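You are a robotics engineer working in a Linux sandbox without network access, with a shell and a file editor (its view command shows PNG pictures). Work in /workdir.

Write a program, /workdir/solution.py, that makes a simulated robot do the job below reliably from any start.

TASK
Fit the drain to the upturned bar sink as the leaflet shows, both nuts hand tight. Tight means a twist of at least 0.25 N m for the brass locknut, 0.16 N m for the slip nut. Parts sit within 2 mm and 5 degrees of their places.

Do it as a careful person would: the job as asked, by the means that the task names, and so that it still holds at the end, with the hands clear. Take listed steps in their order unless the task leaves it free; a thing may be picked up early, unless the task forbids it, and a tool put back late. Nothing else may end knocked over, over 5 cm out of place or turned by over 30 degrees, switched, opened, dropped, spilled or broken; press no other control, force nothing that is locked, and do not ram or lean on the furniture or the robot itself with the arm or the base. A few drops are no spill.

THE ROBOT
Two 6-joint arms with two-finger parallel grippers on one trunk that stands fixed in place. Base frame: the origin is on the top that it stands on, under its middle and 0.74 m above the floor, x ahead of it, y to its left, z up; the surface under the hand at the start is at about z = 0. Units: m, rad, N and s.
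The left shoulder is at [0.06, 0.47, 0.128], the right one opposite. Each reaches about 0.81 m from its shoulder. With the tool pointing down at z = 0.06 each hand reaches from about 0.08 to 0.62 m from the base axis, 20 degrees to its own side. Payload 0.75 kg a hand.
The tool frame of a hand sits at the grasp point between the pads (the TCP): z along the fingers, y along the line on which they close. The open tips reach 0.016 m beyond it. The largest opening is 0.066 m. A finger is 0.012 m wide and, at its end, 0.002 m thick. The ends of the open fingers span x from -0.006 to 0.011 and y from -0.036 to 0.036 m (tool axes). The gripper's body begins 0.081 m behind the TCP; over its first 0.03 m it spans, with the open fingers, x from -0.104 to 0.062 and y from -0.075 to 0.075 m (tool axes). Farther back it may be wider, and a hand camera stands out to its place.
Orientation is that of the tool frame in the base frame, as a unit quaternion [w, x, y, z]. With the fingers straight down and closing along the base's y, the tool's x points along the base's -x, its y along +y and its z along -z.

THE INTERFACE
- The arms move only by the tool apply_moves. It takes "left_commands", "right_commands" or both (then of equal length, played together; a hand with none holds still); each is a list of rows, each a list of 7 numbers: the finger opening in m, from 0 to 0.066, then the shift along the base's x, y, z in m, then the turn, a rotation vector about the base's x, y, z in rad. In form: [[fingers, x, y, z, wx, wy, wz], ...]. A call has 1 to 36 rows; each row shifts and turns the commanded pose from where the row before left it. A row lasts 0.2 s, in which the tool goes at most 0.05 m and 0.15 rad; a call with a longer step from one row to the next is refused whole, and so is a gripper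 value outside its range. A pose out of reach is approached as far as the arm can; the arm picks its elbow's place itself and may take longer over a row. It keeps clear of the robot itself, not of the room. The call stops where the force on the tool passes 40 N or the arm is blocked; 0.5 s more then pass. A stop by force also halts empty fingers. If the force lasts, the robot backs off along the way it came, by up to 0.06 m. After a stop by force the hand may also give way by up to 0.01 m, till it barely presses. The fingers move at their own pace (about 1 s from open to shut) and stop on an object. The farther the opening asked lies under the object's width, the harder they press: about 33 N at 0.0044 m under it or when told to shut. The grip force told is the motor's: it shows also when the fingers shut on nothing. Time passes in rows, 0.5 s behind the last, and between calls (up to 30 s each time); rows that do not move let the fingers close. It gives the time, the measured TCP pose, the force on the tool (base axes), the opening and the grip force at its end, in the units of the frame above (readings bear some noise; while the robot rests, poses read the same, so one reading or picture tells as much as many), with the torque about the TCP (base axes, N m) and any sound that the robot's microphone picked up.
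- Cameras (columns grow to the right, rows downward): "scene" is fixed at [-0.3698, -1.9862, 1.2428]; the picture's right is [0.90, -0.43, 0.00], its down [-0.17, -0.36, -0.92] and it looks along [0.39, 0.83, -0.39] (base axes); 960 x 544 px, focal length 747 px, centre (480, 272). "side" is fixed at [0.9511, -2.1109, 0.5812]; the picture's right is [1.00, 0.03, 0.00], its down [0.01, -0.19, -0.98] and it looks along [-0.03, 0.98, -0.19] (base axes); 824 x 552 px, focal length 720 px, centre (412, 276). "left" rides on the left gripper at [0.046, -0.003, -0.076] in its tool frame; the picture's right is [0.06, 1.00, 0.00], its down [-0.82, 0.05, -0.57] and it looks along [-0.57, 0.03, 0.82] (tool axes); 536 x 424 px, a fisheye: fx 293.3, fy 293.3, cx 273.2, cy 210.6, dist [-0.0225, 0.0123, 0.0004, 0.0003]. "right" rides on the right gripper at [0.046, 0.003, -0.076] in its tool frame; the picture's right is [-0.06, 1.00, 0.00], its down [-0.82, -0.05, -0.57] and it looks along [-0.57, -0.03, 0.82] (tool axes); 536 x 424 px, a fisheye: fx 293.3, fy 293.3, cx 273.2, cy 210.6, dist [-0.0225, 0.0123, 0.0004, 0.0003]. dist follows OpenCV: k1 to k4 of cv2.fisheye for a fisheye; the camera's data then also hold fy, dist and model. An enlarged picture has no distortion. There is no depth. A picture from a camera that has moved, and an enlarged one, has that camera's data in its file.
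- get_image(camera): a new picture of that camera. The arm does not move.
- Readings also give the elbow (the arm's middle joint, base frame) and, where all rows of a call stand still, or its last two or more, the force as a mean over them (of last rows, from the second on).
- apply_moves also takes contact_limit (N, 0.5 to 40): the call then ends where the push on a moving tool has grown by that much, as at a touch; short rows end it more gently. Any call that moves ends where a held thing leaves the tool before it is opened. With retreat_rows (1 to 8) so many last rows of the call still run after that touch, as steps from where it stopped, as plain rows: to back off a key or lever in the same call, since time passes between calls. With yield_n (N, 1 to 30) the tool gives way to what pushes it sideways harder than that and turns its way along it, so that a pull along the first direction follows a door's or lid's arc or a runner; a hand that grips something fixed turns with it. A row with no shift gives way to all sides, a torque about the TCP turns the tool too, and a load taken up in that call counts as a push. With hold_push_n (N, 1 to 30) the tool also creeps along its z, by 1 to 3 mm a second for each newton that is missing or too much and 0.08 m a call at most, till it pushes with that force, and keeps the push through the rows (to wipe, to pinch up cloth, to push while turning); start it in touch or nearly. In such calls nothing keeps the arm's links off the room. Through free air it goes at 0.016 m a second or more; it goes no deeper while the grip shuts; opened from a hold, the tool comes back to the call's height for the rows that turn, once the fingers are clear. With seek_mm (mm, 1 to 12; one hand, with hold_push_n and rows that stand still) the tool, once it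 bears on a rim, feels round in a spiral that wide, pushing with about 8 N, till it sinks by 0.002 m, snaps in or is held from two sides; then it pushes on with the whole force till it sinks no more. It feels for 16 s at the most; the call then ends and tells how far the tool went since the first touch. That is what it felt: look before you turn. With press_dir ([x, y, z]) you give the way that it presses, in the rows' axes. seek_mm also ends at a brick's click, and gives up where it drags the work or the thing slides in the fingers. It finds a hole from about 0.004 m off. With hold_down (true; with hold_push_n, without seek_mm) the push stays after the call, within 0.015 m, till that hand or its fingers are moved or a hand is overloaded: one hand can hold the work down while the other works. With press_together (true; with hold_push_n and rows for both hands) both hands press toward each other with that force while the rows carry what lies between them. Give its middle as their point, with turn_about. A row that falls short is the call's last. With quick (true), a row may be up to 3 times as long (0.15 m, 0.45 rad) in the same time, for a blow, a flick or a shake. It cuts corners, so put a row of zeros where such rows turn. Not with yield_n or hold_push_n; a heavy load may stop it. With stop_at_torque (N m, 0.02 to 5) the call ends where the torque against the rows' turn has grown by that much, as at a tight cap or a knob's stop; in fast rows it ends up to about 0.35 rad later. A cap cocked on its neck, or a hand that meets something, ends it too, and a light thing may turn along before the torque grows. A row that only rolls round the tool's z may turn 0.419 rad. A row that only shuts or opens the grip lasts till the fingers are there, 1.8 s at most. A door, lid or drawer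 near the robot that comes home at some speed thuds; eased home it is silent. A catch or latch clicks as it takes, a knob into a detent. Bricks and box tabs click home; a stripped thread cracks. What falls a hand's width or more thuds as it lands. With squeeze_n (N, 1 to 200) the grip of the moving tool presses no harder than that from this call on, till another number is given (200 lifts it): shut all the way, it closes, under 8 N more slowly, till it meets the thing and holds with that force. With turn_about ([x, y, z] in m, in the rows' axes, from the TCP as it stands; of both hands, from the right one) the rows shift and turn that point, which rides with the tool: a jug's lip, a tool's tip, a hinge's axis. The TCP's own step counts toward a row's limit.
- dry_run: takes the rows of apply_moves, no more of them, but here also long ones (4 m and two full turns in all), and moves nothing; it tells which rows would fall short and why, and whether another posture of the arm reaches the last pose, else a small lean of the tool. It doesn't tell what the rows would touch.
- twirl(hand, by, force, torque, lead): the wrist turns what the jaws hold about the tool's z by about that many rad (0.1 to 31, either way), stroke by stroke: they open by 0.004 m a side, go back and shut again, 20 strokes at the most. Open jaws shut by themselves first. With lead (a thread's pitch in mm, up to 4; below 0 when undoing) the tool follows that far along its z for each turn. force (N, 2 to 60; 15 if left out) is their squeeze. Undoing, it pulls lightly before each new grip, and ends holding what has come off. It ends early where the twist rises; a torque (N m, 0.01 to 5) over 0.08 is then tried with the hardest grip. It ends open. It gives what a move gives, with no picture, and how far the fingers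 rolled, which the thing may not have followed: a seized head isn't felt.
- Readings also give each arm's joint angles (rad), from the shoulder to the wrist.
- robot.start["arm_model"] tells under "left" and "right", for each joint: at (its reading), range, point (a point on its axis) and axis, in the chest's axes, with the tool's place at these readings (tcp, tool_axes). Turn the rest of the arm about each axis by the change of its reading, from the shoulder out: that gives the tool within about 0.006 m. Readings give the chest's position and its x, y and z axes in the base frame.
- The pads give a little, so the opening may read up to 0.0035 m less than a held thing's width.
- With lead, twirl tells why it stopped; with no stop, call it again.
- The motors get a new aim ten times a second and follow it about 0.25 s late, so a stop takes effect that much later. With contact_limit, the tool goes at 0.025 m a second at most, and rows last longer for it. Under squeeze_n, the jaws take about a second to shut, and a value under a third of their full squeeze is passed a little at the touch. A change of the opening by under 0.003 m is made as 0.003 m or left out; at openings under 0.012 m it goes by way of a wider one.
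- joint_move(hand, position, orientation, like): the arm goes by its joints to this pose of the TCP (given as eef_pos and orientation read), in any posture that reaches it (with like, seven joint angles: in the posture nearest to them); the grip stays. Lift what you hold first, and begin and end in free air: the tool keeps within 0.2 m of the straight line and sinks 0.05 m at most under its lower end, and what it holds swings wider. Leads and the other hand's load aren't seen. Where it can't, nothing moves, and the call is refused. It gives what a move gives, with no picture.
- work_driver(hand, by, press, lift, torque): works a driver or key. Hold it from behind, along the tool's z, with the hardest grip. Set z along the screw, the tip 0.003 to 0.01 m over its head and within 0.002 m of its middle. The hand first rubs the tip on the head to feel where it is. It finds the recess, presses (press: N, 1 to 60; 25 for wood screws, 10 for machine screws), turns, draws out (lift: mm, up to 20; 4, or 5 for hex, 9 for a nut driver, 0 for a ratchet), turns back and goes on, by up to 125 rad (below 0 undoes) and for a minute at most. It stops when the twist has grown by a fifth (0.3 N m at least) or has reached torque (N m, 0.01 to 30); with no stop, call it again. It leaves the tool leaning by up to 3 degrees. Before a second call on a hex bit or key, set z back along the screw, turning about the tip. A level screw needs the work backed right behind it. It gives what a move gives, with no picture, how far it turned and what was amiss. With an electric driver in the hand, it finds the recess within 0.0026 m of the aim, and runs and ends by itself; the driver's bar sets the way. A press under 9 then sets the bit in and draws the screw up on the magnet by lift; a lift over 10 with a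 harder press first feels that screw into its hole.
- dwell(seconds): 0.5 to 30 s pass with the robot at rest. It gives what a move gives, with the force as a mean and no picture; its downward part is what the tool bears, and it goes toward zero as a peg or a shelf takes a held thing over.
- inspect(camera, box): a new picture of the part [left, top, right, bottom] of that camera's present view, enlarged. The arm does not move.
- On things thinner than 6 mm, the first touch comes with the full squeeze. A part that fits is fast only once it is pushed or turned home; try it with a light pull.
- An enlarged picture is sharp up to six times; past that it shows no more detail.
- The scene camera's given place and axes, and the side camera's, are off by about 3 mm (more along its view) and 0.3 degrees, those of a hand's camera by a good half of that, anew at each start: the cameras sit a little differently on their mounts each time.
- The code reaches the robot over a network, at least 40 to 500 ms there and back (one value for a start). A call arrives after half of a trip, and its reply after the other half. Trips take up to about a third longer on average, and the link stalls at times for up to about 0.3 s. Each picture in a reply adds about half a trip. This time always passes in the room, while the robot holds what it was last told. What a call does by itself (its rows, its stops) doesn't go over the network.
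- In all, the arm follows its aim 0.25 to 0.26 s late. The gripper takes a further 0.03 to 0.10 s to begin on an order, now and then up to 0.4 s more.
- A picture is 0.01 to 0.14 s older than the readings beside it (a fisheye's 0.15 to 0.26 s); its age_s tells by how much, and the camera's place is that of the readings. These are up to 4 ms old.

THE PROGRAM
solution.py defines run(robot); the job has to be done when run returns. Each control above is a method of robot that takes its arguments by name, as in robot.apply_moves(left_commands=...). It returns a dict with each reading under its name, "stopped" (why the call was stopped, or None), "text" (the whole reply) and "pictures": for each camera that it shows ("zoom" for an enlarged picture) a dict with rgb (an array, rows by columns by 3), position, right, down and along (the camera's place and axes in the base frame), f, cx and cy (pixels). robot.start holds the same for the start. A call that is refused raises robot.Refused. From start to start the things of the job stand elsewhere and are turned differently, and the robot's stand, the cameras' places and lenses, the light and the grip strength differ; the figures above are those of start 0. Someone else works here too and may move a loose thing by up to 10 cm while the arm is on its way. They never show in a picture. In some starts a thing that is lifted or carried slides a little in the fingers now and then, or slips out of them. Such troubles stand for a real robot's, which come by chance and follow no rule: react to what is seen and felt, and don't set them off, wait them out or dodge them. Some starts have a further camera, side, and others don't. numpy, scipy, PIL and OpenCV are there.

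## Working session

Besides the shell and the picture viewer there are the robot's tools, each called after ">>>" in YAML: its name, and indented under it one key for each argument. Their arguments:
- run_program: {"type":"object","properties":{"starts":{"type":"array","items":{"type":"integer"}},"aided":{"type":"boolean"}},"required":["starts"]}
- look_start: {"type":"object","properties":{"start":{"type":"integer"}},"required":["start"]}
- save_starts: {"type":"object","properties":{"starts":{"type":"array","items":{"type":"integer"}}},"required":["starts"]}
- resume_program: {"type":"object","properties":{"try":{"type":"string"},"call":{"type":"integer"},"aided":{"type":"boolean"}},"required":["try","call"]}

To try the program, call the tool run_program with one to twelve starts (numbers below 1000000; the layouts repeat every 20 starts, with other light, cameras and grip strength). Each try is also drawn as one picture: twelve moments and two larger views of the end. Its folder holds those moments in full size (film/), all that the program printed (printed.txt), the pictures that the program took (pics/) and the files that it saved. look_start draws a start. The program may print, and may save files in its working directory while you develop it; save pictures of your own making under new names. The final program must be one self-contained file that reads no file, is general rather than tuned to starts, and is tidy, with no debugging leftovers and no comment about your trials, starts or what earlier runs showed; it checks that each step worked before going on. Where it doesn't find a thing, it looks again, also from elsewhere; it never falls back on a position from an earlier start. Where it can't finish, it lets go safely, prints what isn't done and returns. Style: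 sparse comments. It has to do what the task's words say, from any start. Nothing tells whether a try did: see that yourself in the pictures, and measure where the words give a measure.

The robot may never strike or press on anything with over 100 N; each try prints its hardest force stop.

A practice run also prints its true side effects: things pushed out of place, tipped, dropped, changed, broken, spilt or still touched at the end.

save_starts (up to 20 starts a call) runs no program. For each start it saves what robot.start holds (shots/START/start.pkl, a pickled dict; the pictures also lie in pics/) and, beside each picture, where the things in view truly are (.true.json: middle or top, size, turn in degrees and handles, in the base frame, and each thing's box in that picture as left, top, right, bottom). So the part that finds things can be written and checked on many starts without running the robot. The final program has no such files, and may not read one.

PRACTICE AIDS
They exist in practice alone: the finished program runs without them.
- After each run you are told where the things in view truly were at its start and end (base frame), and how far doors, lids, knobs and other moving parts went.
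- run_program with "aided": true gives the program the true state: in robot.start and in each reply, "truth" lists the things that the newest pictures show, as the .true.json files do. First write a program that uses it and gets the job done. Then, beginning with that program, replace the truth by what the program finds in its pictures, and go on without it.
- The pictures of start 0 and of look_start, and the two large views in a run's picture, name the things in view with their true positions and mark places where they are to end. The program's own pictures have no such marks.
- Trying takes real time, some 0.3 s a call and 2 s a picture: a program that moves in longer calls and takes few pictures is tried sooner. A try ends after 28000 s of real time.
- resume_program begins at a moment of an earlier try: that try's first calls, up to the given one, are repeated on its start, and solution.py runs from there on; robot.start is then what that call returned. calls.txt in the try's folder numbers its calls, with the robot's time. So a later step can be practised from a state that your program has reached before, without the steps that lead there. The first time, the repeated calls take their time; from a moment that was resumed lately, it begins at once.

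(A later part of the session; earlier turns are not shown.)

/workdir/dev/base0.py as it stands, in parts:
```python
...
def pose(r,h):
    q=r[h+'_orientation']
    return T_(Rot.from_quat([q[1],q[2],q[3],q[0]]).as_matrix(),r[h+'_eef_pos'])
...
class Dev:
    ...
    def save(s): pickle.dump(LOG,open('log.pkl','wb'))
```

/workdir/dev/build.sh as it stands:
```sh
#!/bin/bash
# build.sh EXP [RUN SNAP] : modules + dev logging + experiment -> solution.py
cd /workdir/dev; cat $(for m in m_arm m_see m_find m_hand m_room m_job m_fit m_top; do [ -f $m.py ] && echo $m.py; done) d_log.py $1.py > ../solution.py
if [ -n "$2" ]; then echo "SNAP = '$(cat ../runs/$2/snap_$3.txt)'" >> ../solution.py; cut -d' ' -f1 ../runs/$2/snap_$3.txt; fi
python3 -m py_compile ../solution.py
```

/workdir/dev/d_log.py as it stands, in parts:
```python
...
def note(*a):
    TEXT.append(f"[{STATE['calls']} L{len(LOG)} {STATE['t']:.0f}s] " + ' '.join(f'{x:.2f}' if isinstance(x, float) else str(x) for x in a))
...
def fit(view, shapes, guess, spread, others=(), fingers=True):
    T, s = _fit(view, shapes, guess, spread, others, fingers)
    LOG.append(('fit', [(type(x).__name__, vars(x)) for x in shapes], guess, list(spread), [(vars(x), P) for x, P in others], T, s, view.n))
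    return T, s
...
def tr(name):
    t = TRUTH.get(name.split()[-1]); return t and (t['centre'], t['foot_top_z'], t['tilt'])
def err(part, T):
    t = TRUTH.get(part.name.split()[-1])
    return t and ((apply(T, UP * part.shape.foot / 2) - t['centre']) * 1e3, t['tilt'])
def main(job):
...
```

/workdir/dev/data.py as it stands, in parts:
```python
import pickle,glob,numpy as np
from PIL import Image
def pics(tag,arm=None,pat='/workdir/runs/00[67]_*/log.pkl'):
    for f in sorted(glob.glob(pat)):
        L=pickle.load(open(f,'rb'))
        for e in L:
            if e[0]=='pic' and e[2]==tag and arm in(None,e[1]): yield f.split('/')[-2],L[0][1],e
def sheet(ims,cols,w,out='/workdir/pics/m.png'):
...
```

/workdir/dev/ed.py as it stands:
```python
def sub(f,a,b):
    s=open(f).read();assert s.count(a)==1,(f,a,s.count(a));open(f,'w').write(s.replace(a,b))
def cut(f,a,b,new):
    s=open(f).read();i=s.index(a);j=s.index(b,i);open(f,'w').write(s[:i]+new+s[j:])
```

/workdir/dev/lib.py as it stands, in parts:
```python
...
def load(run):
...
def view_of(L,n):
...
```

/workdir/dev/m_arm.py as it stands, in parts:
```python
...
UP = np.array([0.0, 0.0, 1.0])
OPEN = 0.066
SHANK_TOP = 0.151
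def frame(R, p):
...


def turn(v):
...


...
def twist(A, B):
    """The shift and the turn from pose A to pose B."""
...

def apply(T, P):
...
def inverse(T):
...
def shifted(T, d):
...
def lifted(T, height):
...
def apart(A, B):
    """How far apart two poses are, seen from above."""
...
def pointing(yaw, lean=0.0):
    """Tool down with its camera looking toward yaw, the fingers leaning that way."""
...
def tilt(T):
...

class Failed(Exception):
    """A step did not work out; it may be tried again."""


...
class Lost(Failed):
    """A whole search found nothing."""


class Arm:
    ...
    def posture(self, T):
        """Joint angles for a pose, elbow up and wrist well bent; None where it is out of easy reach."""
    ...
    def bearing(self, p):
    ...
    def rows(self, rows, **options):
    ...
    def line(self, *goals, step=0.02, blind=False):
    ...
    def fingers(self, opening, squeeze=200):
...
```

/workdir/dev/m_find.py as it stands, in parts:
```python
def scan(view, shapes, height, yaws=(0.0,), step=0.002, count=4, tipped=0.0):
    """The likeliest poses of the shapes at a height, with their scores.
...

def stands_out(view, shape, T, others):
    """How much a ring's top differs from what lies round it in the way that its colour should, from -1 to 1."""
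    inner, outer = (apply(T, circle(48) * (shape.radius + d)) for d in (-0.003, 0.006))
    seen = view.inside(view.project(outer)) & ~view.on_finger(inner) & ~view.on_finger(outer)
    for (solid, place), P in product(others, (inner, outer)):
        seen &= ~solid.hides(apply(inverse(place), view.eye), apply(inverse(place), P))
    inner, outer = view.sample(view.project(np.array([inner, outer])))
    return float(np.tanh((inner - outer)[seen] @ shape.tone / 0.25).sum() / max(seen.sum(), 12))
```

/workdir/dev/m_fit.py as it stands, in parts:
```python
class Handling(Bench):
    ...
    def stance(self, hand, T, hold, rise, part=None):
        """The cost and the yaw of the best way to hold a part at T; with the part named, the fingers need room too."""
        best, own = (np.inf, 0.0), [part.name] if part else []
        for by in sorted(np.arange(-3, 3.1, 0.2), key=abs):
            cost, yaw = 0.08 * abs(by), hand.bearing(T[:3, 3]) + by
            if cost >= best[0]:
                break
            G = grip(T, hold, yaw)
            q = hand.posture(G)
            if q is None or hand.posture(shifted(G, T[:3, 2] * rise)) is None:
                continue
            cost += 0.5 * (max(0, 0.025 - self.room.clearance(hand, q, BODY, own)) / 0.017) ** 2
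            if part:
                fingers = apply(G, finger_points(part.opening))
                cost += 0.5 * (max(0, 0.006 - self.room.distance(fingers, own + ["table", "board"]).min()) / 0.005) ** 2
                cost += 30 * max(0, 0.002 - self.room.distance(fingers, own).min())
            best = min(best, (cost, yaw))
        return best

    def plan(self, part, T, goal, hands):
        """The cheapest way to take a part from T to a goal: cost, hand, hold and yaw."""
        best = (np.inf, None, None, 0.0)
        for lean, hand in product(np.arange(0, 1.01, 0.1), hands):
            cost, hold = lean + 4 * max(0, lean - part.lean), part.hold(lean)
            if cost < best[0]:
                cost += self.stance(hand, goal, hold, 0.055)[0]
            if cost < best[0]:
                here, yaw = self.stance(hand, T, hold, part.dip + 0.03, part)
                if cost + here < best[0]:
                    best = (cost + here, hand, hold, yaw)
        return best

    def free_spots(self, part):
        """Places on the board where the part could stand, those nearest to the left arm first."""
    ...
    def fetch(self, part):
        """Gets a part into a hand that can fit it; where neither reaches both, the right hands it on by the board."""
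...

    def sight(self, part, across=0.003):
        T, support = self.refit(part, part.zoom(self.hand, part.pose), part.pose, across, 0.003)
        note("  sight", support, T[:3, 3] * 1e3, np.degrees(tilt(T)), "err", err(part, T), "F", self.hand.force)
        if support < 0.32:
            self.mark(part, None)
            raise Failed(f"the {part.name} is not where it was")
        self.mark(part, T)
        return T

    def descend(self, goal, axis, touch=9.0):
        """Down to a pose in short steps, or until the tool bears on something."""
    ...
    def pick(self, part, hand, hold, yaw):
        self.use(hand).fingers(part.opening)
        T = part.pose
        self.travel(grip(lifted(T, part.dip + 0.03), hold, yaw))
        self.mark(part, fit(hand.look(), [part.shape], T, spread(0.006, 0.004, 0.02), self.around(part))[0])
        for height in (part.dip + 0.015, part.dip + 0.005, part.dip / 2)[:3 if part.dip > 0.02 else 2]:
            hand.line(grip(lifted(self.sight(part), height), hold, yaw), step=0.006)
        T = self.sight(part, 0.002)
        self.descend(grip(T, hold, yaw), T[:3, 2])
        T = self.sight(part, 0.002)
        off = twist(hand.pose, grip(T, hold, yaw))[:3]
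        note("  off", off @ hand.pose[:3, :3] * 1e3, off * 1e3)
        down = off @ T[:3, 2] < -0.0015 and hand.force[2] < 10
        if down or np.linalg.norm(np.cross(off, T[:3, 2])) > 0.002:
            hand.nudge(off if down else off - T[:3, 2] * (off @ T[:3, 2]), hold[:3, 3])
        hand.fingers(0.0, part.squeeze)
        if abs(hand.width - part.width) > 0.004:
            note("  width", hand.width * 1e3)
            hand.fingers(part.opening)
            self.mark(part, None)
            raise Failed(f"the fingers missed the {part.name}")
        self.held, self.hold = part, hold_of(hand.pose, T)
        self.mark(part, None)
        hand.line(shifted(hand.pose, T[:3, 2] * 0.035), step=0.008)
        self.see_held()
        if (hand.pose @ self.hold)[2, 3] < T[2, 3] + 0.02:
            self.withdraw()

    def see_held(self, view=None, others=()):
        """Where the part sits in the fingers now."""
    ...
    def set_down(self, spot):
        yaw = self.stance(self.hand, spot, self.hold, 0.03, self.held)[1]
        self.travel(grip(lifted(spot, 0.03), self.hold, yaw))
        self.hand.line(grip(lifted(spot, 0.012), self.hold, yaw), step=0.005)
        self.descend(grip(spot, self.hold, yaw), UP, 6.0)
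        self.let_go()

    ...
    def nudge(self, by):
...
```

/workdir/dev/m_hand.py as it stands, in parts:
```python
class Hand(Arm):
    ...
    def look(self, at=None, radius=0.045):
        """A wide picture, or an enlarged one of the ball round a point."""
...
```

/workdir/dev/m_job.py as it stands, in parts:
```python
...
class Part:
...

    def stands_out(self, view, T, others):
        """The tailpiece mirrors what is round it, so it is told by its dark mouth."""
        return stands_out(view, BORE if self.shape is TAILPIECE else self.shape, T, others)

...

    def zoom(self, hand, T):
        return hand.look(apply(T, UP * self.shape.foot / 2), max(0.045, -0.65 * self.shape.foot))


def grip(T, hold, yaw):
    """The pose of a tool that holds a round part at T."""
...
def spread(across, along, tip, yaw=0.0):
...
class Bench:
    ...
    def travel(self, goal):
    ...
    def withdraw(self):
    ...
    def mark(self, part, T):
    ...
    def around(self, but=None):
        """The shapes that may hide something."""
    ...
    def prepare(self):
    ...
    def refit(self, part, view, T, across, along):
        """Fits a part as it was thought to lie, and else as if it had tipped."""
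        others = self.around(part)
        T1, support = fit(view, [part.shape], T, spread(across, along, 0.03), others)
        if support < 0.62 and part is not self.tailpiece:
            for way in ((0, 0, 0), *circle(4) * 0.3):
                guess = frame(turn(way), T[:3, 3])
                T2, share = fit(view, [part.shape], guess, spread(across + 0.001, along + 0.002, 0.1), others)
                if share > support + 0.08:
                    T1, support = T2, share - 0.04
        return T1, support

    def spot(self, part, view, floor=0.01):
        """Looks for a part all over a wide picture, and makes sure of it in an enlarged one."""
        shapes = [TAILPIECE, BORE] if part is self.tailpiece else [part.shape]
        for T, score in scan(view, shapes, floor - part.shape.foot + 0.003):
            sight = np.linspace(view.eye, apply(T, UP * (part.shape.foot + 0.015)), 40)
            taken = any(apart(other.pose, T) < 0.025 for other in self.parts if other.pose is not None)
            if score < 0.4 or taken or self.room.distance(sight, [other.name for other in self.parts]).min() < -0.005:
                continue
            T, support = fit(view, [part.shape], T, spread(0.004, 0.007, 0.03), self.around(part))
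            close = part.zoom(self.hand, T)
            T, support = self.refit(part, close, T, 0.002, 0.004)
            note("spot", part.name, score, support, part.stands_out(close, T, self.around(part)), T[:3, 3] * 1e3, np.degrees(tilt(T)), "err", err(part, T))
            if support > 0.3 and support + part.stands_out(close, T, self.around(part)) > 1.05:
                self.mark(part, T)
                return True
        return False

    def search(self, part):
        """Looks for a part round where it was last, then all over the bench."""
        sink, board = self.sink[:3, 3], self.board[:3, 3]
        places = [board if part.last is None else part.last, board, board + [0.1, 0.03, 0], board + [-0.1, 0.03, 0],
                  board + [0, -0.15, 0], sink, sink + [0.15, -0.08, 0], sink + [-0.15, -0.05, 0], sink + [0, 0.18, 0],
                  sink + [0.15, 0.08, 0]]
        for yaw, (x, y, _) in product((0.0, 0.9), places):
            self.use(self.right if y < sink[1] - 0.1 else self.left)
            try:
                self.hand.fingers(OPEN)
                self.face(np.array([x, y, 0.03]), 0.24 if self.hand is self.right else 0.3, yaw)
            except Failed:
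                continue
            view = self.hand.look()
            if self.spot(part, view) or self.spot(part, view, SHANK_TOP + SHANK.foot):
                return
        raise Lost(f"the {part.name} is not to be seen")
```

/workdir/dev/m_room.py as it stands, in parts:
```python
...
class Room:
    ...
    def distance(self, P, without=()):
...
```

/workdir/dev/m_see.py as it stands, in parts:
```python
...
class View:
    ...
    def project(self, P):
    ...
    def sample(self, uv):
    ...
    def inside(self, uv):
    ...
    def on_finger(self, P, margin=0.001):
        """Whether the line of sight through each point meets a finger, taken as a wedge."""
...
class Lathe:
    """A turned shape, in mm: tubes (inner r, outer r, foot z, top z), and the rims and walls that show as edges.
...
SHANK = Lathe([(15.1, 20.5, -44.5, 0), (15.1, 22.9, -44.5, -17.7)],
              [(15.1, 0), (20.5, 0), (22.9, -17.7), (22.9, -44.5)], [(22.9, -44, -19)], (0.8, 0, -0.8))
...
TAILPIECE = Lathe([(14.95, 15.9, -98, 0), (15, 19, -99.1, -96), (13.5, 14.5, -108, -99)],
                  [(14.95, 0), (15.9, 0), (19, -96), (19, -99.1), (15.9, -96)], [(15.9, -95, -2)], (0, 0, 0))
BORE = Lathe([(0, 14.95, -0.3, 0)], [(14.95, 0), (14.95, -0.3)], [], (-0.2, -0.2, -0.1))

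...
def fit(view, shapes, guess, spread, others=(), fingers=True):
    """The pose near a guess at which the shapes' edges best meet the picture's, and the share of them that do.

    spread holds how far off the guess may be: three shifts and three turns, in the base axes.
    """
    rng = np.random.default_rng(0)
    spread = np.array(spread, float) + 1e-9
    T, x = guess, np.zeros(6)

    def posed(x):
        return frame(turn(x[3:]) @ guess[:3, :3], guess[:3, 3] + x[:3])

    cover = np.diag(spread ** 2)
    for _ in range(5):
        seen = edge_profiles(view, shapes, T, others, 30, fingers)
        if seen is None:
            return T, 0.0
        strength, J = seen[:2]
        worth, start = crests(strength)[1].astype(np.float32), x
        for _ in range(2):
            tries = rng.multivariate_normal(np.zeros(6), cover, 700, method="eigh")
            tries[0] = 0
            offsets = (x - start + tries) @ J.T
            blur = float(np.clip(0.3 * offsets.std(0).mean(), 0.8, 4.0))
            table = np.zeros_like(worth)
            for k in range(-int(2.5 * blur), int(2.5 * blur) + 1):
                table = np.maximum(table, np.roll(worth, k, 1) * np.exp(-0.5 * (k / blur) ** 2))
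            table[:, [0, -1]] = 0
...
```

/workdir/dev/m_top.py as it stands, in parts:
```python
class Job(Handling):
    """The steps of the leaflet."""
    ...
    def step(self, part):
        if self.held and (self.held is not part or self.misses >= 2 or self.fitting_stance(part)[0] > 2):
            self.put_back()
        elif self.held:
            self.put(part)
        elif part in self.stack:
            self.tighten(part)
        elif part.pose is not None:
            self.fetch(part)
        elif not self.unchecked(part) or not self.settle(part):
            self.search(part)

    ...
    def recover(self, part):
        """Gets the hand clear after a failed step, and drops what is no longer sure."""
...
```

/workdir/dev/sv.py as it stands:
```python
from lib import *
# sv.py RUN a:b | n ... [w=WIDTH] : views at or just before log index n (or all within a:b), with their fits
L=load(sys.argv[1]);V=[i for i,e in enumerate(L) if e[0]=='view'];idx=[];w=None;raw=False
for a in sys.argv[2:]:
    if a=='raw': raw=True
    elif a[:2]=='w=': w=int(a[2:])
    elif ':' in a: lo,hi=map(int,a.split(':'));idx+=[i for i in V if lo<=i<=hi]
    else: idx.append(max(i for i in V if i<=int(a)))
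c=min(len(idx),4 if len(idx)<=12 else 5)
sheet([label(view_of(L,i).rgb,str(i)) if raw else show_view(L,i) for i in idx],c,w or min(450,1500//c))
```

```bash
cd /workdir/dev; mkdir -p bak4; cp m_*.py bak4/; python3 - <<'E'
from ed import *
sub('m_arm.py','''class Failed(Exception):''','''def lies(T):
    return tilt(T) > 1.0


def upward(T):
    """The way in which a round part is lifted from where it rests."""
    return UP if lies(T) else T[:3, 2]


def raised(T, height):
    return shifted(T, upward(T) * height)


class Failed(Exception):''')
sub('m_see.py','''BORE = Lathe(''','''FALLEN = Lathe([(0, 15.9, -108, 0)], [(15.9, 0), (15.9, -108)], [(15.9, -108, 0)], (-0.2, -0.5, 1.2))
BORE = Lathe(''')
sub('m_see.py','''    spread = np.array(spread, float) + 1e-9
''','''    spread = np.array(spread, float) + 1e-9
    spread[5] += spread[3] * lies(guess)
''')
sub('m_find.py','''def stands_out(view''','''def streaked(view, T):
    """How clearly the lying tube shows the lengthwise streaks of a mirror, from 0 to 1."""
    eye = apply(inverse(T), view.eye)
    a, z = np.meshgrid(np.arctan2(eye[1], eye[0]) + np.linspace(-1, 1, 24), np.linspace(-0.09, -0.006, 22))
    P = apply(T, np.dstack([0.0159 * np.cos(a), 0.0159 * np.sin(a), z]))
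    grey = view.sample(view.project(P)).mean(-1)
    seen = (view.inside(view.project(P)) & ~view.on_finger(P))[1:, 1:]
    along, across = np.abs(grey[1:, 1:] - grey[:-1, 1:]), np.abs(grey[1:, 1:] - grey[1:, :-1])
    return float((np.tanh(across / 0.06) - np.tanh(along / 0.06))[seen].sum() / seen.size)


def stands_out(view''')
sub('m_job.py','''    def stands_out(self, view, T, others):
        """The tailpiece''','''    def stands_out(self, view, T, others):
        """The tailpiece''')
sub('m_job.py','''    def zoom(self, hand, T):''','''    def holds(self, T):
        """The ways to take it where it rests at T, each with its cost."""
        if not lies(T):
            return [(lean + 4 * max(0, lean - self.lean), self.hold(lean)) for lean in np.arange(0, 1.01, 0.1)]
        return [(0.1 * abs(lean) + 0.2 * (lean < 0) + 8 * abs(inset - 0.05),
                 inverse(frame(pointing(0, lean), -UP * inset - pointing(0, lean) @ [0.003, 0, 0.007])))
                for lean, inset in product((1.05, 1.3, 1.57, -1.05, -1.3, -1.57), (0.05, 0.025, 0.075))]

    def zoom(self, hand, T):''')
sub('m_job.py','''            sight = np.linspace(view.eye, apply(T, UP * (part.shape.foot + 0.015)), 40)
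            taken = any(apart(other.pose, T) < 0.025 for other in self.parts if other.pose is not None)
            if score < 0.4 or taken or self.room.distance(sight, [other.name for other in self.parts]).min() < -0.005:
                continue
''','''            taken = any(apart(other.pose, T) < 0.025 for other in self.parts if other.pose is not None)
            if score < 0.4 or taken or not self.in_sight(view, apply(T, UP * (part.shape.foot + 0.015))):
                continue
''')
sub('m_job.py','''    def spot(self, part, view, floor=0.01):''','''    def in_sight(self, view, point):
        return self.room.distance(np.linspace(view.eye, point, 40), [part.name for part in self.parts]).min() > -0.005

    def spot(self, part, view, floor=0.01):''')
sub('m_job.py','''    def search(self, part):''','''    def spot_fallen(self, view):
        """Looks for the tailpiece lying on its side, and for which end of it has the flange."""
        part, others = self.tailpiece, self.around(self.tailpiece)
        found = scan(view, [FALLEN], 0.024, np.arange(0, np.pi, 0.13), 0.005, 30, np.pi / 2)
        found = [T for T, score in found if score > 0.45 and self.in_sight(view, apply(T, -0.054 * UP))]
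        for T in found[:4]:
            close = part.zoom(self.hand, T)
            T = fit(close, [FALLEN], T, spread(0.006, 0.006, 0.06), others)[0]
            fits = [fit(close, [TAILPIECE], U, spread(0.003, 0.004, 0.04), others)
                    for U in (T, T @ frame(turn([0, np.pi, 0]), UP * FALLEN.foot))]
            T, support = max(fits, key=lambda found: found[1])
            note("fallen", np.array([f[1] for f in fits]) * 100, streaked(close, T), T[:3, 3] * 1e3, T[:3, 2] * 10, "err", err(part, T))
            if support > 0.45 and streaked(close, T) > 0.25 and GATE(part, T):
                self.mark(part, T)
                return True
        return False

    def search(self, part):''')
sub('m_job.py','''                return
        raise Lost(f"the {part.name} is not to be seen")''','''                return
            if part is self.tailpiece and part.last is not None and self.spot_fallen(view):
                return
        raise Lost(f"the {part.name} is not to be seen")''')
sub('m_fit.py','''        for by in sorted(np.arange(-3, 3.1, 0.2), key=abs):
            cost, yaw = 0.08 * abs(by), hand.bearing(T[:3, 3]) + by
''','''        ways = [(0.08 * abs(by), hand.bearing(T[:3, 3]) + by) for by in sorted(np.arange(-3, 3.1, 0.2), key=abs)]
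        if lies(T):
            ways = [(0.0, np.arctan2(*T[1::-1, 2] * hold[2, 0]))]
        for cost, yaw in ways:
''')
sub('m_fit.py','hand.posture(shifted(G, T[:3, 2] * rise))','hand.posture(shifted(G, upward(T) * rise))')
sub('m_fit.py','''        for lean, hand in product(np.arange(0, 1.01, 0.1), hands):
            cost, hold = lean + 4 * max(0, lean - part.lean), part.hold(lean)
''','''        for (cost, hold), hand in product(part.holds(T), hands):
''')
sub('m_fit.py','''    def sight(self, part, across=0.003):''','''    def stand_up(self, part):
        """Stands the fallen tailpiece on the board; where the hand has no room for that, it lays it there first."""
        spots = self.free_spots(part)
        goals = [(0.0, T) for T in spots[::4]]
        for T, by in product(spots[::2], (0.0, 0.9, -0.9)):
            R = turn(UP * (self.right.bearing(T[:3, 3]) + by)) @ turn([0, -np.pi / 2, 0])
            T = frame(R, [*T[:2, 3], self.board[2, 3] + 0.018] + R[:, 2] * 0.054)
            P = apply(T, np.linspace(0, part.shape.foot, 6)[:, None] * UP)
            if self.room.distance(P, [part.name, "board", "table"]).min() > 0.025 and apart(T, part.pose) > 0.03:
                goals.append((1.5 + 0.3 * abs(by), T))
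        best, goal = (np.inf,), None
        for extra, T in goals:
            if extra < best[0]:
                cost, *way = self.plan(part, part.pose, T, (self.left, self.right))
                if extra + cost < best[0]:
                    best, goal = (extra + cost, *way), T
        if best[0] > 5:
            raise Failed(f"there is no room to take the {part.name} where it lies")
        note("stand up", best[0], best[1].name, np.degrees(np.arctan2(best[2][2, 0], -best[2][2, 2])), best[2][:3, 3] * 1e3, lies(goal), goal[:3, 3] * 1e3)
        self.pick(part, *best[1:])
        self.set_down(goal)

    def sight(self, part, across=0.003):''')
sub('m_fit.py','self.travel(grip(lifted(T, part.dip + 0.03), hold, yaw))','self.travel(grip(raised(T, part.dip + 0.03), hold, yaw))')
sub('m_fit.py','hand.line(grip(lifted(self.sight(part), height), hold, yaw), step=0.006)','hand.line(grip(raised(self.sight(part), height), hold, yaw), step=0.006)')
sub('m_fit.py','self.descend(grip(T, hold, yaw), T[:3, 2])','self.descend(grip(T, hold, yaw), upward(T))')
sub('m_fit.py','''        off = twist(hand.pose, grip(T, hold, yaw))[:3]
''','''        off, up = twist(hand.pose, grip(T, hold, yaw))[:3], upward(T)
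''')
sub('m_fit.py','''        down = off @ T[:3, 2] < -0.0015 and hand.force[2] < 10
        if down or np.linalg.norm(np.cross(off, T[:3, 2])) > 0.002:
            hand.nudge(off if down else off - T[:3, 2] * (off @ T[:3, 2]), hold[:3, 3])
''','''        down = off @ up < -0.0015 and hand.force[2] < 10
        if down or np.linalg.norm(np.cross(off, up)) > 0.002:
            hand.nudge(off if down else off - up * (off @ up), hold[:3, 3])
''')
sub('m_fit.py','hand.line(shifted(hand.pose, T[:3, 2] * 0.035), step=0.008)','hand.line(shifted(hand.pose, up * 0.035), step=0.008)')
sub('m_fit.py','''        self.travel(grip(lifted(spot, 0.03), self.hold, yaw))
        self.hand.line(grip(lifted(spot, 0.012), self.hold, yaw), step=0.005)
''','''        self.travel(grip(raised(spot, 0.03), self.hold, yaw))
        with suppress(Failed):
            self.see_held()
        self.hand.line(grip(raised(spot, 0.012), self.hold, yaw), step=0.005)
''')
sub('m_top.py','''        elif part.pose is not None:
            self.fetch(part)
''','''        elif part.pose is not None and lies(part.pose):
            self.stand_up(part)
        elif part.pose is not None:
            self.fetch(part)
''')
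E
cat >> d_log.py <<'E'
def GATE(part, T): return True
E
cat > h2.py <<'E'


def GATE(part, T):
    e = err(part, T)
    return bool(e) and np.linalg.norm(e[0]) < 22


def job(robot):
    b = Job(robot); b.prepare(); p = b.tailpiece
    rng = np.random.default_rng(int(b.sink[0, 3] * 1e6))
    def until(done, n):
        for _ in range(n):
            if done(): return True
            try: b.step(p)
            except Failed as e:
                note('FAILED', e)
                with suppress(Failed): b.recover(p)
                if isinstance(e, Lost): return False
        return done()
    for trial in range(3):
        if not until(lambda: b.held is p, 4): break
        for _ in range(20):
            at = b.board[:3, 3] + [rng.uniform(-.03, .11), rng.uniform(-.04, .1), rng.uniform(.14, .24)]
            T = frame(turn([*rng.normal(0, .1, 2), 0]), at)
            c, yaw = b.stance(b.hand, T, b.hold, 0.03)
            if c < 1: break
        b.travel(grip(T, b.hold, yaw)); b.hand.fingers(OPEN); b.hand.rows(np.zeros((10, 6)))
        p.last, b.held = b.hand.pose[:3, 3], None
        b.withdraw(); note('DROPPED at', at * 1e3)
        ok = until(lambda: b.held is None and p.pose is not None and not lies(p.pose), 8)
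        b.hand.look(); note('RESULT', ok, tr('tailpiece'))
        if not ok: break
run = main(job)
E
./build.sh h2
```

```text
(no output)
```

>>> run_program:
  starts: [0,2,4,7]
  aided: true

```text
start 0: the program ran to its end; ended at 530 s after 423 calls; force stops 0; side effects: sink tailpiece was dropped, not set down; picture: runs/072_start0/film.png
truly, at the start (base frame, m): drain gasket middle [0.285, -0.182, 0.023], turned -87.0 degrees; friction washer middle [0.289, -0.278, 0.022], turned -87.0 degrees; flanged tailpiece middle [0.46, -0.223, 0.058], turned -87.0 degrees; brass locknut middle [0.4, -0.145, 0.019], turned 95.0 degrees; slip nut middle [0.434, -0.305, 0.022], turned -133.0 degrees; drain parts board middle [0.37, -0.227, 0.01], turned -87.0 degrees; sink drain leaflet middle [0.628, -0.242, 0.133], turned -90.0 degrees
truly, at the end (base frame, m): drain gasket middle [0.285, -0.182, 0.023], turned -88.0 degrees; friction washer middle [0.289, -0.278, 0.022], turned -88.0 degrees; flanged tailpiece middle [0.393, -0.264, 0.066], turned -65.0 degrees; brass locknut middle [0.399, -0.145, 0.019], turned 95.0 degrees; slip nut middle [0.433, -0.305, 0.022], turned -133.0 degrees; drain parts board middle [0.37, -0.227, 0.01], turned -88.0 degrees; sink drain leaflet middle [0.628, -0.242, 0.133], turned -90.0 degrees; upturned bar sink middle [0.352, 0.04, 0.076], turned -90.0 degrees; plug-on breaker middle [0.402, -0.338, -0.299], turned -90.0 degrees; double breaker middle [0.402, -0.408, -0.299], turned -90.0 degrees; plug-on breaker middle [0.402, -0.212, -0.299], turned -90.0 degrees; plug-on breaker middle [0.287, -0.32, -0.299], turned -90.0 degrees; plug-on breaker middle [0.287, -0.266, -0.299], turned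 -90.0 degrees; plug-on breaker middle [0.287, -0.374, -0.299], turned -90.0 degrees; plug-on breaker middle [0.287, -0.212, -0.299], turned -90.0 degrees; plug-on breaker middle [0.287, -0.428, -0.299], turned -90.0 degrees
real 555 cpu 147 pictures 219

start 2: the program ran to its end; ended at 175 s after 151 calls; force stops 0; side effects: none; picture: runs/072_start2/film.png
truly, at the start (base frame, m): drain gasket middle [0.117, -0.133, 0.023], turned -87.0 degrees; friction washer middle [0.123, -0.228, 0.022], turned -87.0 degrees; flanged tailpiece middle [0.292, -0.17, 0.058], turned -87.0 degrees; brass locknut middle [0.322, -0.098, 0.019], turned -96.0 degrees; slip nut middle [0.265, -0.25, 0.022], turned 81.0 degrees; sink drain leaflet middle [0.472, -0.2, 0.133], turned -90.0 degrees; drain parts board middle [0.203, -0.176, 0.01], turned -87.0 degrees; screen panel middle [0.71, 0.32, 0.149], turned -90.0 degrees
truly, at the end (base frame, m): drain gasket middle [0.117, -0.133, 0.023], turned -87.0 degrees; friction washer middle [0.122, -0.229, 0.022], turned -87.0 degrees; flanged tailpiece middle [0.247, -0.215, 0.04], turned -127.0 degrees; brass locknut middle [0.322, -0.1, 0.019], turned -96.0 degrees; slip nut middle [0.273, -0.265, 0.022], turned 80.0 degrees; drain parts board middle [0.202, -0.177, 0.01], turned -87.0 degrees; sink drain leaflet middle [0.472, -0.2, 0.133], turned -90.0 degrees; upturned bar sink middle [0.202, 0.09, 0.076], turned -90.0 degrees
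real 214 cpu 56 pictures 97

start 4: the program ran to its end; ended at 216 s after 140 calls; force stops 0; side effects: none; picture: runs/072_start4/film.png
truly, at the start (base frame, m): drain gasket middle [0.172, -0.156, 0.023], turned -92.0 degrees; friction washer middle [0.169, -0.252, 0.022], turned -92.0 degrees; flanged tailpiece middle [0.344, -0.21, 0.058], turned -92.0 degrees; brass locknut middle [0.25, -0.193, 0.019], turned -102.0 degrees; slip nut middle [0.325, -0.282, 0.022], turned -61.0 degrees; drain parts board middle [0.254, -0.207, 0.01], turned -92.0 degrees; sink drain leaflet middle [0.505, -0.14, 0.133], turned -91.0 degrees
truly, at the end (base frame, m): drain gasket middle [0.172, -0.157, 0.023], turned -92.0 degrees; friction washer middle [0.169, -0.253, 0.022], turned -92.0 degrees; flanged tailpiece middle [0.334, -0.098, 0.019], turned -92.0 degrees; brass locknut middle [0.25, -0.194, 0.019], turned -103.0 degrees; slip nut middle [0.324, -0.283, 0.022], turned -62.0 degrees; drain parts board middle [0.253, -0.208, 0.01], turned -92.0 degrees; upturned bar sink middle [0.252, 0.04, 0.076], turned -90.0 degrees; sink drain leaflet middle [0.505, -0.14, 0.133], turned -91.0 degrees
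real 232 cpu 73 pictures 64

start 7: the program ran to its end; ended at 435 s after 324 calls; force stops 0; side effects: sink tailpiece was dropped, not set down; picture: runs/072_start7/film.png
truly, at the start (base frame, m): drain gasket middle [0.212, -0.069, 0.023], turned -86.0 degrees; friction washer middle [0.218, -0.165, 0.022], turned -86.0 degrees; flanged tailpiece middle [0.388, -0.106, 0.058], turned -86.0 degrees; brass locknut middle [0.31, -0.062, 0.019], turned -86.0 degrees; slip nut middle [0.369, -0.212, 0.018], turned -27.0 degrees; upturned bar sink middle [0.302, 0.14, 0.076], turned -90.0 degrees; drain parts board middle [0.298, -0.111, 0.01], turned -86.0 degrees; sink drain leaflet middle [0.564, -0.183, 0.133], turned -86.0 degrees
truly, at the end (base frame, m): drain gasket middle [0.211, -0.07, 0.023], turned -86.0 degrees; friction washer middle [0.218, -0.165, 0.022], turned -86.0 degrees; flanged tailpiece middle [0.396, 0.002, 0.063], turned -135.0 degrees; brass locknut middle [0.31, -0.062, 0.019], turned -86.0 degrees; slip nut middle [0.369, -0.212, 0.018], turned -27.0 degrees; upturned bar sink middle [0.302, 0.14, 0.076], turned -90.0 degrees; sink drain leaflet middle [0.564, -0.183, 0.133], turned -86.0 degrees; drain parts board middle [0.298, -0.111, 0.01], turned -86.0 degrees
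real 434 cpu 110 pictures 175
```

```bash
cd /workdir/dev; for s in 0 2 4 7; do echo == $s; sed -n '/DROPPED/,$p' ../runs/072_start$s/trace.txt | grep -E "DROPPED|RESULT|FAILED|STOP|stand up|fallen|held|width" | awk '{ if ($0 ~ /fallen/) { match($0,/array\(\[[^]]*/); s=substr($0,RSTART+7,RLENGTH-7); split(s,a,","); d=sqrt(a[1]^2+a[2]^2+a[3]^2); if (d<30) print; else {printf "%s/%s/%s ", $5,$6,$7 > "/tmp/false.txt"}} else print}' | sed 's/array//; s/  */ /g' | cut -c1-150; done; echo; python3 - <<'E'
import glob,re,numpy as np
R=[]
for f in glob.glob('/workdir/runs/072_*/trace.txt'):
    for l in open(f):
        m=re.search(r'fallen \[([^]]*)\] (\S+) .*array\(\[([^]]*)',l)
        if m and np.linalg.norm(np.array(m[3].split(','),float))>30: R.append((max(map(float,m[1].split()))/100,float(m[2])))
R=np.array(R);print(len(R),sorted([tuple(map(float,r.round(2))) for r in R],key=lambda r:-sum(r))[:10])
E
```

```text
== 0
[72 L151 86s] DROPPED at [ 407.4 -207.8 237.3]
[82 L184 90s] fallen [24.8 32.8] 0.42 [ 441.1 -188.4 26.9] [-8.7 -5. -0. ] err (([12.8, 6.6, -1.9]), 93)
[83 L189 90s] fallen [34.2 26.5] 0.42 [ 441. -188.4 27.2] [-8.7 -5. -0. ] err (([12.7, 6.7, -1.6]), 93)
[95 L232 100s] fallen [29.2 30. ] 0.29 [ 542.3 -129.6 24.3] [8.6 5. 1. ] err (([ 21. , 11.1, -10.3]), 93)
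[96 L237 100s] fallen [27.7 29.1] 0.39 [ 452.5 -182.5 10. ] [-8.5 -5. -1.3] err (([ 23.6, 12.7, -11.7]), 93)
[107 L276 111s] fallen [31.4 40.6] 0.37 [ 530.2 -135.8 13. ] [8.6 5.1 0.2] err (([ 8.6, 4.9, -17.1]), 93)
[196 L591 206s] fallen [35.6 58.1] 0.40 [ 523.1 -139.1 22.8] [ 8.6 5. -0.5] err (([ 1.5, 1.8, -3.6]), 93)
[196 L591 206s] stand up 3.29 right 89.95 [-72. 0. 6.9] True [ 360.2 -209. 30. ]
[216 L625 242s] held 0.67 [-73.2 -0.1 1.4] [-89.9 0.1] 28.60
[219 L630 251s] held 0.60 [-73.2 -0.2 1.4] [-89.9 -0. ] 28.60
[226 L637 260s] stand up 0.15 right 60.16 [-40.4 0. -17.9] False [ 371.1 -206.2 120. ]
[245 L670 279s] held 0.60 [-39.9 -0.2 -18.3] [-60.1 -0. ] 30.40
[248 L678 288s] held 0.55 [-39.8 -0.2 -18.4] [-59.9 -0.1] 30.40
[255 L686 297s] RESULT True ([0.369, -0.206, 0.066], [0.012, 0.12], 0)
[275 L720 319s] held 0.70 [-23.9 -1.3 -36. ] [-33.9 -1. ] 30.70
[279 L724 327s] DROPPED at [ 398.9 -161.2 222. ]
[289 L757 331s] fallen [40.1 65.9] 0.34 [ 532.5 -256.5 25.7] [ 8.1 -5.8 -0.4] err (([ 1.6, 0.9, -0.4]), 93)
[289 L757 331s] stand up 2.06 right -89.95 [78. 0. 6.9] True [ 367.6 -255.4 30. ]
[309 L791 368s] held 0.61 [79.4 -0.5 2.7] [89.5 -0.3] 30.00
[312 L796 376s] held 0.63 [79.7 -0.4 2.6] [89.6 -0.2] 30.00
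[319 L803 386s] stand up 0.79 right -74.48 [27.1 0. 0.3] False [ 393.7 -265.3 120. ]
[338 L836 412s] held 0.60 [26.3 -1.3 -0.9] [74.8 -1.8] 30.20
[340 L840 419s] held 0.71 [26.3 -1.2 -1.2] [74.6 -1.7] 30.20
[347 L848 428s] RESULT True ([0.391, -0.264, 0.066], [0.012, 0.12], 0)
[368 L883 453s] held 0.73 [-24. 0.6 -35.4] [-34.2 0.6] 31.10
[372 L887 462s] DROPPED at [ 391.7 -129.5 172.4]
[381 L916 466s] fallen [37. 27.1] 0.30 [ 411.2 -151.2 20.9] [-5.8 8.1 0.1] err (([ 8.7, -3.1, -13.5]), 103)
[383 L926 466s] fallen [23. 27.7] 0.16 [ 486.2 -228.3 27.6] [ 5.4 -8.4 0.7] err (([ 22.9, 8.9, -10.3]), 103)
[393 L960 476s] fallen [50.5 67.1] 0.39 [ 470.2 -230.2 18.3] [ 6.1 -7.6 -2.3] err (([ 3.1, 2.6, -3.2]), 103)
[393 L960 476s] stand up 0.94 right 89.95 [-47. 0. 7.] False [ 393.7 -265.3 120. ]
[413 L994 511s] held 0.58 [-46.2 0.4 3.7] [-89.4 0.5] 30.00
[416 L999 522s] held 0.66 [-45.8 0.3 6.1] [-89.4 0.2] 30.00
[423 L1007 530s] RESULT True ([0.393, -0.264, 0.066], [0.012, 0.12], 0)
== 2
[68 L138 88s] DROPPED at [ 183.1 -150.7 232.3]
[75 L159 91s] fallen [33.1 33.6] 0.37 [ 284.3 -254.2 19.3] [ 6.6 -7.5 0.2] err (([ 1.7, 1.3, -21.8]), 78)
[86 L199 100s] fallen [42.6 33.7] 0.31 [ 221.8 -186.4 27.9] [-6. 7.8 -1.8] err (([ 7.1, -13.6, -2.1]), 78)
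[99 L248 110s] fallen [40.5 40.7] 0.39 [ 278.7 -263.5 38.3] [ 5.9 -8. 0.9] err (([-0.4, -5.4, -6.7]), 78)
[111 L288 121s] RESULT True ([0.247, -0.215, 0.04], [0.003, 0.078], 78)
[115 L296 129s] FAILED the tailpiece is not where it was
[125 L326 135s] fallen [45.8 61.8] 0.38 [ 280. -260.2 42.5] [ 5.9 -7.8 2. ] err (([ 1.1, -3.1, -8.5]), 78)
[125 L326 135s] stand up 0.15 right 60.16 [-40.4 0. -17.9] False [ 199.1 -119.3 120. ]
[129 L334 150s] FAILED the tailpiece is not where it was
[151 L408 168s] fallen [45.8 51.7] 0.33 [ 280.3 -261.5 43. ] [ 5.9 -7.8 2.1] err (([ 1.4, -4.4, -8.2]), 78)
== 4
[70 L143 93s] DROPPED at [ 322.8 -234.8 180.7]
[75 L153 96s] RESULT True ([0.327, -0.235, 0.066], [0.012, 0.12], 0)
[94 L186 118s] held 0.82 [-16.6 -0.4 -39.1] [-23. -0.2] 30.20
[98 L190 128s] DROPPED at [ 347. -205.6 161.6]
[103 L200 132s] RESULT True ([0.365, -0.206, 0.066], [0.012, 0.12], 0)
[123 L237 154s] held 0.74 [ -8.5 -0.5 -23.8] [-22.3 -0.4] 30.00
[128 L242 166s] DROPPED at [ 256.7 -103.4 249.1]
[138 L275 168s] fallen [37.9 56.5] 0.33 [394.9 -87.7 2.3] [10. 0.2 -0.3] err (([ 6.9, 9.2, -15. ]), 93)
[138 L275 168s] FAILED there is no room to take the tailpiece where it lies
[139 L276 186s] FAILED there is no room to take the tailpiece where it lies
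[139 L276 186s] FAILED there is no room to take the tailpiece where it lies
[139 L276 186s] FAILED there is no room to take the tailpiece where it lies
[139 L276 186s] FAILED there is no room to take the tailpiece where it lies
[139 L276 186s] FAILED there is no room to take the tailpiece where it lies
[139 L276 186s] FAILED there is no room to take the tailpiece where it lies
[140 L278 186s] RESULT False ([0.334, -0.098, 0.019], [-0.01, 0.048], 93)
== 7
[69 L143 94s] DROPPED at [285.9 -37.2 249.1]
[79 L174 103s] fallen [24.9 25.9] 0.07 [257.6 -7.7 16.7] [ 8.9 -4.6 -0.8] err (([ 7.8, 18. , -2.9]), 99)
[117 L315 137s] fallen [56.2 36.9] 0.34 [160.7 25.4 10.9] [-8.5 5. -1.6] err (([ 4.6, -0.8, -4.6]), 99)
[117 L315 137s] stand up 3.18 left -60.16 [24.7 0. -5.4] False [ 321.3 -133.1 120. ]
[139 L351 186s] held 0.69 [25. 0.3 -5.4] [59.4 -0.1] 30.10
[139 L351 186s] FAILED the left arm has no free way there
[140 L352 189s] FAILED the left arm cannot reach there
[143 L357 197s] held 0.72 [24.9 0.3 -5.1] [59.8 0. ] 30.10
[151 L366 207s] RESULT True ([0.371, -0.047, 0.066], [0.012, 0.12], 0)
[171 L400 234s] held 0.80 [-17.6 0.7 -40.7] [-22.7 0.3] 31.00
[175 L404 243s] DROPPED at [341.7 -17.8 210.1]
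[186 L439 252s] fallen [41.3 62.2] 0.34 [ 426. -127.5 30.1] [ 6.1 -8. -0.1] err (([ 2.3, -1.5, 0.5]), 92)
[186 L439 252s] stand up 1.44 right 89.95 [-22. 0. 7.] False [ 323.6 -173. 120. ]
[205 L472 289s] held 0.64 [-22. 1.3 5.6] [-85.4 0.8] 30.10
[208 L477 299s] held 0.74 [-14.5 -0.3 5.9] [-87.3 -0.4] 30.10
[217 L487 310s] RESULT True ([0.325, -0.17, 0.066], [0.012, 0.12], 0)
[240 L527 343s] held 0.61 [-32.4 2.2 -32.8] [-45.6 1.9] 30.60
[245 L532 353s] DROPPED at [410. -42.6 228.8]
[324 L808 432s] RESULT True ([0.396, 0.002, 0.063], [0.004, 0.121], 38)

85 [(0.28, 0.29), (0.32, 0.2), (0.3, 0.19), (0.43, -0.02), (0.43, -0.03), (0.53, -0.14), (0.48, -0.13), (0.23, 0.11), (0.45, -0.12), (0.48, -0.15)]
```

```bash
cd /workdir/dev; cat > t8.py <<'E'
from lib import *
import re,glob
from multiprocessing import Pool
def multi(view,T,others):
    fits=[]
    for flip, along, height in product((0, np.pi), (-0.016, 0, 0.016), (0.018, 0.033)):
        ray = apply(T, (along - 0.054) * UP) - view.eye
        R = T[:3, :3] @ turn([0, flip, 0])
        U = frame(R, view.eye + ray * (height - view.eye[2]) / ray[2] + 0.054 * R[:, 2])
        fits.append(fit(view, [TAILPIECE], U, spread(0.004, 0.004, 0.07), others))
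    a,b=max(fits[:6],key=lambda f:f[1]),max(fits[6:],key=lambda f:f[1])
    a,b=(a,b) if a[1]>b[1] else (b,a)
    return a,b[1]
def one(run):
    L=load(run);out=[];false=[]
    for l in open(f'/workdir/runs/{run}/trace.txt'):
        if '] fallen' not in l: continue
        n=int(re.search(r' L(\d+)',l)[1]);i=L[n-1][7];v=view_of(L,i);t=L[i][5]['tailpiece']
        T=L[i+1][5]; d=np.linalg.norm(apply(T,-.054*UP)-t['centre']); s0=streaked(v,T)
        if s0<.15:
            if d<.03: out.append(f'{i} missed d{d*1e3:.0f} {s0:.2f}')
            continue
        (U,s),s2=multi(v,T,())
        out.append(f'{i} d{d*1e3:.0f} st {s0:.2f}->{streaked(v,U):.2f} s {s:.2f}/{s2:.2f} err {((apply(U,-.054*UP)-t["centre"])*1e3).round()} ax {U[:3,2].round(2)} tilt {t["tilt"]}')
    return run+'\n  '+'\n  '.join(out)
if __name__=='__main__':
    for r in Pool(2).map(one,[r.split('/')[-1] for r in sorted(glob.glob('/workdir/runs/072*'))]): print(r)
E
python3 t8.py; python3 sv.py 072_start2 159 248 288 296 334 408; cp ../pics/m.png ../pics/m1.png;  python3 sv.py 072_start4 275 278; python3 -c "
from PIL import Image
a,b=Image.open('/workdir/pics/m1.png'),Image.open('/workdir/pics/m.png');b=b.resize((750,b.height*750//b.width));a.paste(b,(750,a.height//2));a.save('/workdir/pics/m.png')"
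```

```text
072_start0
  180 d16 st 0.30->0.41 s 0.66/0.37 err [ 2.  0. -0.] ax [ 0.86  0.5  -0.03] tilt 93
  185 d15 st 0.41->0.40 s 0.67/0.35 err [2. 0. 1.] ax [ 0.86  0.5  -0.03] tilt 93
  228 d27 st 0.42->0.42 s 0.63/0.34 err [ 2.  0. -0.] ax [ 0.86  0.5  -0.03] tilt 93
  233 d31 st 0.27->0.43 s 0.62/0.32 err [ 2.  0. -0.] ax [ 0.86  0.5  -0.03] tilt 93
  272 d23 st 0.39->0.37 s 0.62/0.40 err [ 2. -0. -0.] ax [ 0.86  0.5  -0.03] tilt 93
  587 d17 st 0.42->0.38 s 0.62/0.38 err [1. 1. 0.] ax [ 0.87  0.5  -0.03] tilt 93
  753 d13 st 0.34->0.33 s 0.67/0.42 err [1. 1. 0.] ax [ 0.81 -0.58 -0.04] tilt 93
  912 missed d19 0.12
  922 d28 st 0.16->0.16 s 0.32/0.23 err [13. 16.  3.] ax [ 0.55 -0.83  0.04] tilt 103
  956 d9 st 0.33->0.39 s 0.67/0.50 err [ 3.  3. -4.] ax [ 0.61 -0.75 -0.23] tilt 103
072_start2
  155 d27 st 0.34->0.29 s 0.49/0.42 err [ 2. -5. -8.] ax [ 0.59 -0.78  0.2 ] tilt 78
  195 d18 st 0.35->0.33 s 0.55/0.47 err [ 1. -5. -8.] ax [ 0.59 -0.78  0.22] tilt 78
  244 d9 st 0.33->0.37 s 0.41/0.41 err [  6. -14.   2.] ax [-0.59  0.78 -0.19] tilt 78
  322 d8 st 0.32->0.38 s 0.62/0.48 err [ 1. -3. -8.] ax [ 0.59 -0.78  0.2 ] tilt 78
  404 d14 st 0.31->0.34 s 0.57/0.48 err [-2. -4. -0.] ax [ 0.59 -0.78  0.2 ] tilt 78
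072_start4
  271 d20 st 0.34->0.34 s 0.72/0.40 err [-1.  6. -2.] ax [ 1.    0.02 -0.04] tilt 93
072_start7
  170 missed d20 0.07
  209 d517 st 0.21->0.19 s 0.31/0.26 err [ 335. -401.    1.] ax [ 0.9  -0.34  0.27] tilt 99
  311 d13 st 0.32->0.33 s 0.57/0.42 err [ 3. -2. -1.] ax [-0.86  0.49 -0.14] tilt 99
  435 d7 st 0.25->0.34 s 0.62/0.49 err [ 2. -2.  1.] ax [ 0.61 -0.8  -0.01] tilt 92
  558 d33 st 0.31->0.31 s 0.30/0.30 err [ 15.  17. -40.] ax [ 0.03  1.   -0.06] tilt 38
  602 d425 st 0.20->0.19 s 0.32/0.26 err [ 140. -404.  -38.] ax [ 0.9  -0.34  0.27] tilt 38
```

View /workdir/pics/m.png

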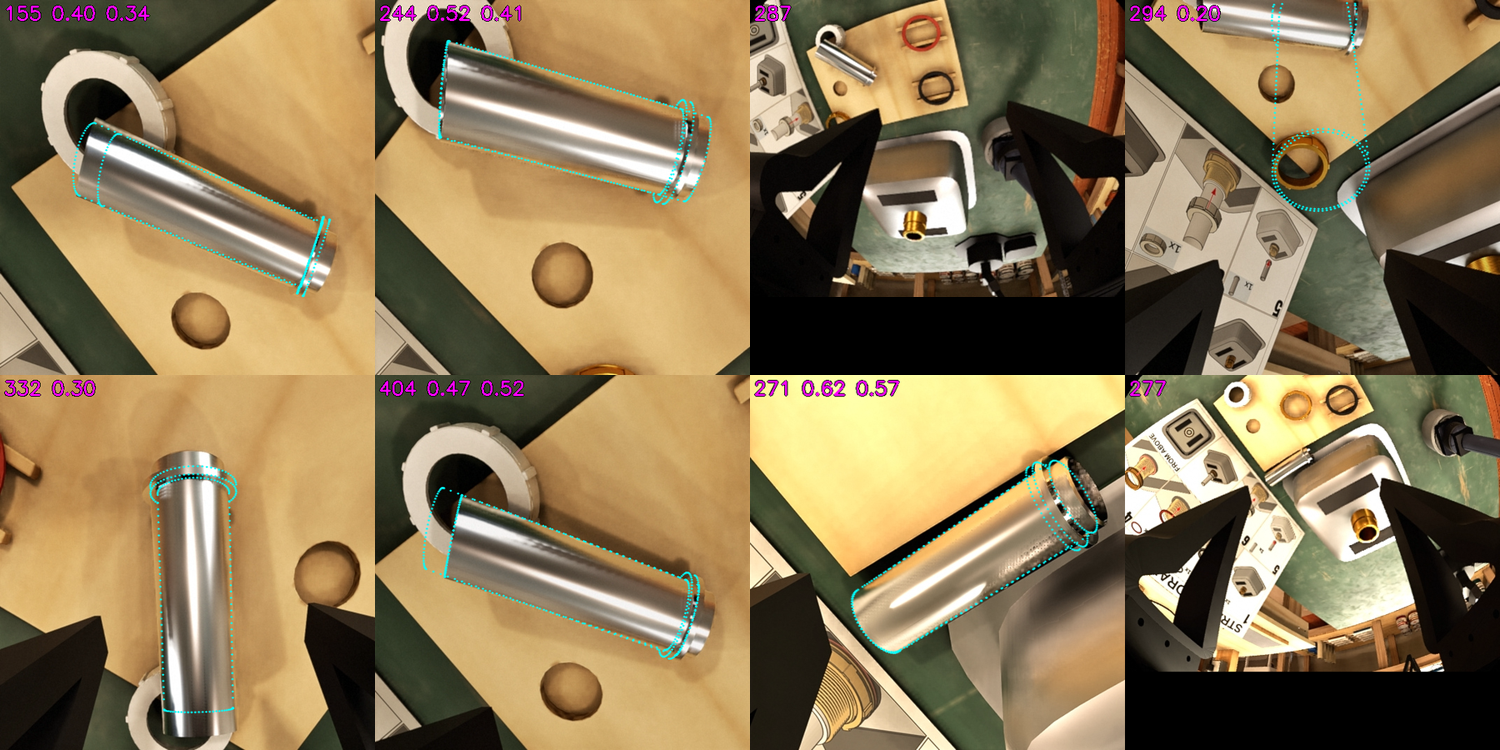

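```bash
cd /workdir/dev; python3 - <<'E'
from ed import *
cut('m_job.py','    def spot_fallen(self, view):','    def search(self, part):','''    def fit_fallen(self, view, T):
        """The lying tube's ends are faint, so the fit starts from several places along it and at several heights."""
        fits = []
        for along, height in product((-0.07, -0.054, -0.038), (0.018, 0.031, 0.044)):
            ray = apply(T, along * UP) - view.eye
            guess = lifted(frame(T[:3, :3], view.eye + ray * (height - view.eye[2]) / ray[2]), 0.054)
            fits.append(fit(view, [TAILPIECE], guess, spread(0.004, 0.004, 0.07), self.around(self.tailpiece)))
        return max(fits, key=lambda found: found[1])

    def spot_fallen(self, view):
        """Looks for the tailpiece lying on its side, and for the end that has the flange."""
        part = self.tailpiece
        found = scan(view, [FALLEN], 0.024, np.arange(0, np.pi, 0.13), 0.005, 30, np.pi / 2)
        found = [T for T, score in found if score > 0.45 and self.in_sight(view, apply(T, -0.054 * UP))]
        for T in found[:4]:
            close = part.zoom(self.hand, T)
            T = fit(close, [FALLEN], T, spread(0.006, 0.006, 0.06), self.around(part))[0]
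            if streaked(close, T) > 0.15:
                ends = T, T @ frame(turn([0, np.pi, 0]), UP * FALLEN.foot)
                T, support = max((self.fit_fallen(close, end) for end in ends), key=lambda found: found[1])
                note("fallen", support, streaked(close, T), T[:3, 3] * 1e3, T[:3, 2] * 10, "err", err(part, T))
                if support > 0.5 and streaked(close, T) > 0.22:
                    self.mark(part, T)
                    return True
        return False

''')
sub('m_job.py','''            if self.spot(part, view) or self.spot(part, view, SHANK_TOP + SHANK.foot):
                return
            if part is self.tailpiece and part.last is not None and self.spot_fallen(view):
                return
''','''            fallen = part is self.tailpiece and part.last is not None and self.spot_fallen(view)
            if fallen or self.spot(part, view) or self.spot(part, view, SHANK_TOP + SHANK.foot):
                return
''')
sub('m_job.py','''        if support < 0.62 and part is not self.tailpiece:
''','''        if support < 0.55 and lies(T):
            return self.fit_fallen(view, T)
        if support < 0.62 and part is not self.tailpiece:
''')
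sub('m_fit.py','''            raise Failed(f"there is no room to take the {part.name} where it lies")
''','''            self.mark(part, None)
            raise Lost(f"there is no room to take the {part.name} where it lies")
''')
sub('m_arm.py','"""A whole search found nothing."""','"""A whole search, for a thing or for a way to take it, found nothing."""')
sub('d_log.py','def GATE(part, T): return True\n','')
cut('h2.py','def GATE','def job','')
sub('h2.py','rng.uniform(-.03, .11), rng.uniform(-.04, .1)','rng.uniform(-.01, .1), rng.uniform(-.03, .12)')
sub('h2.py','range(3):','range(2):')
E
./build.sh h2
```

```text
(no output)
```

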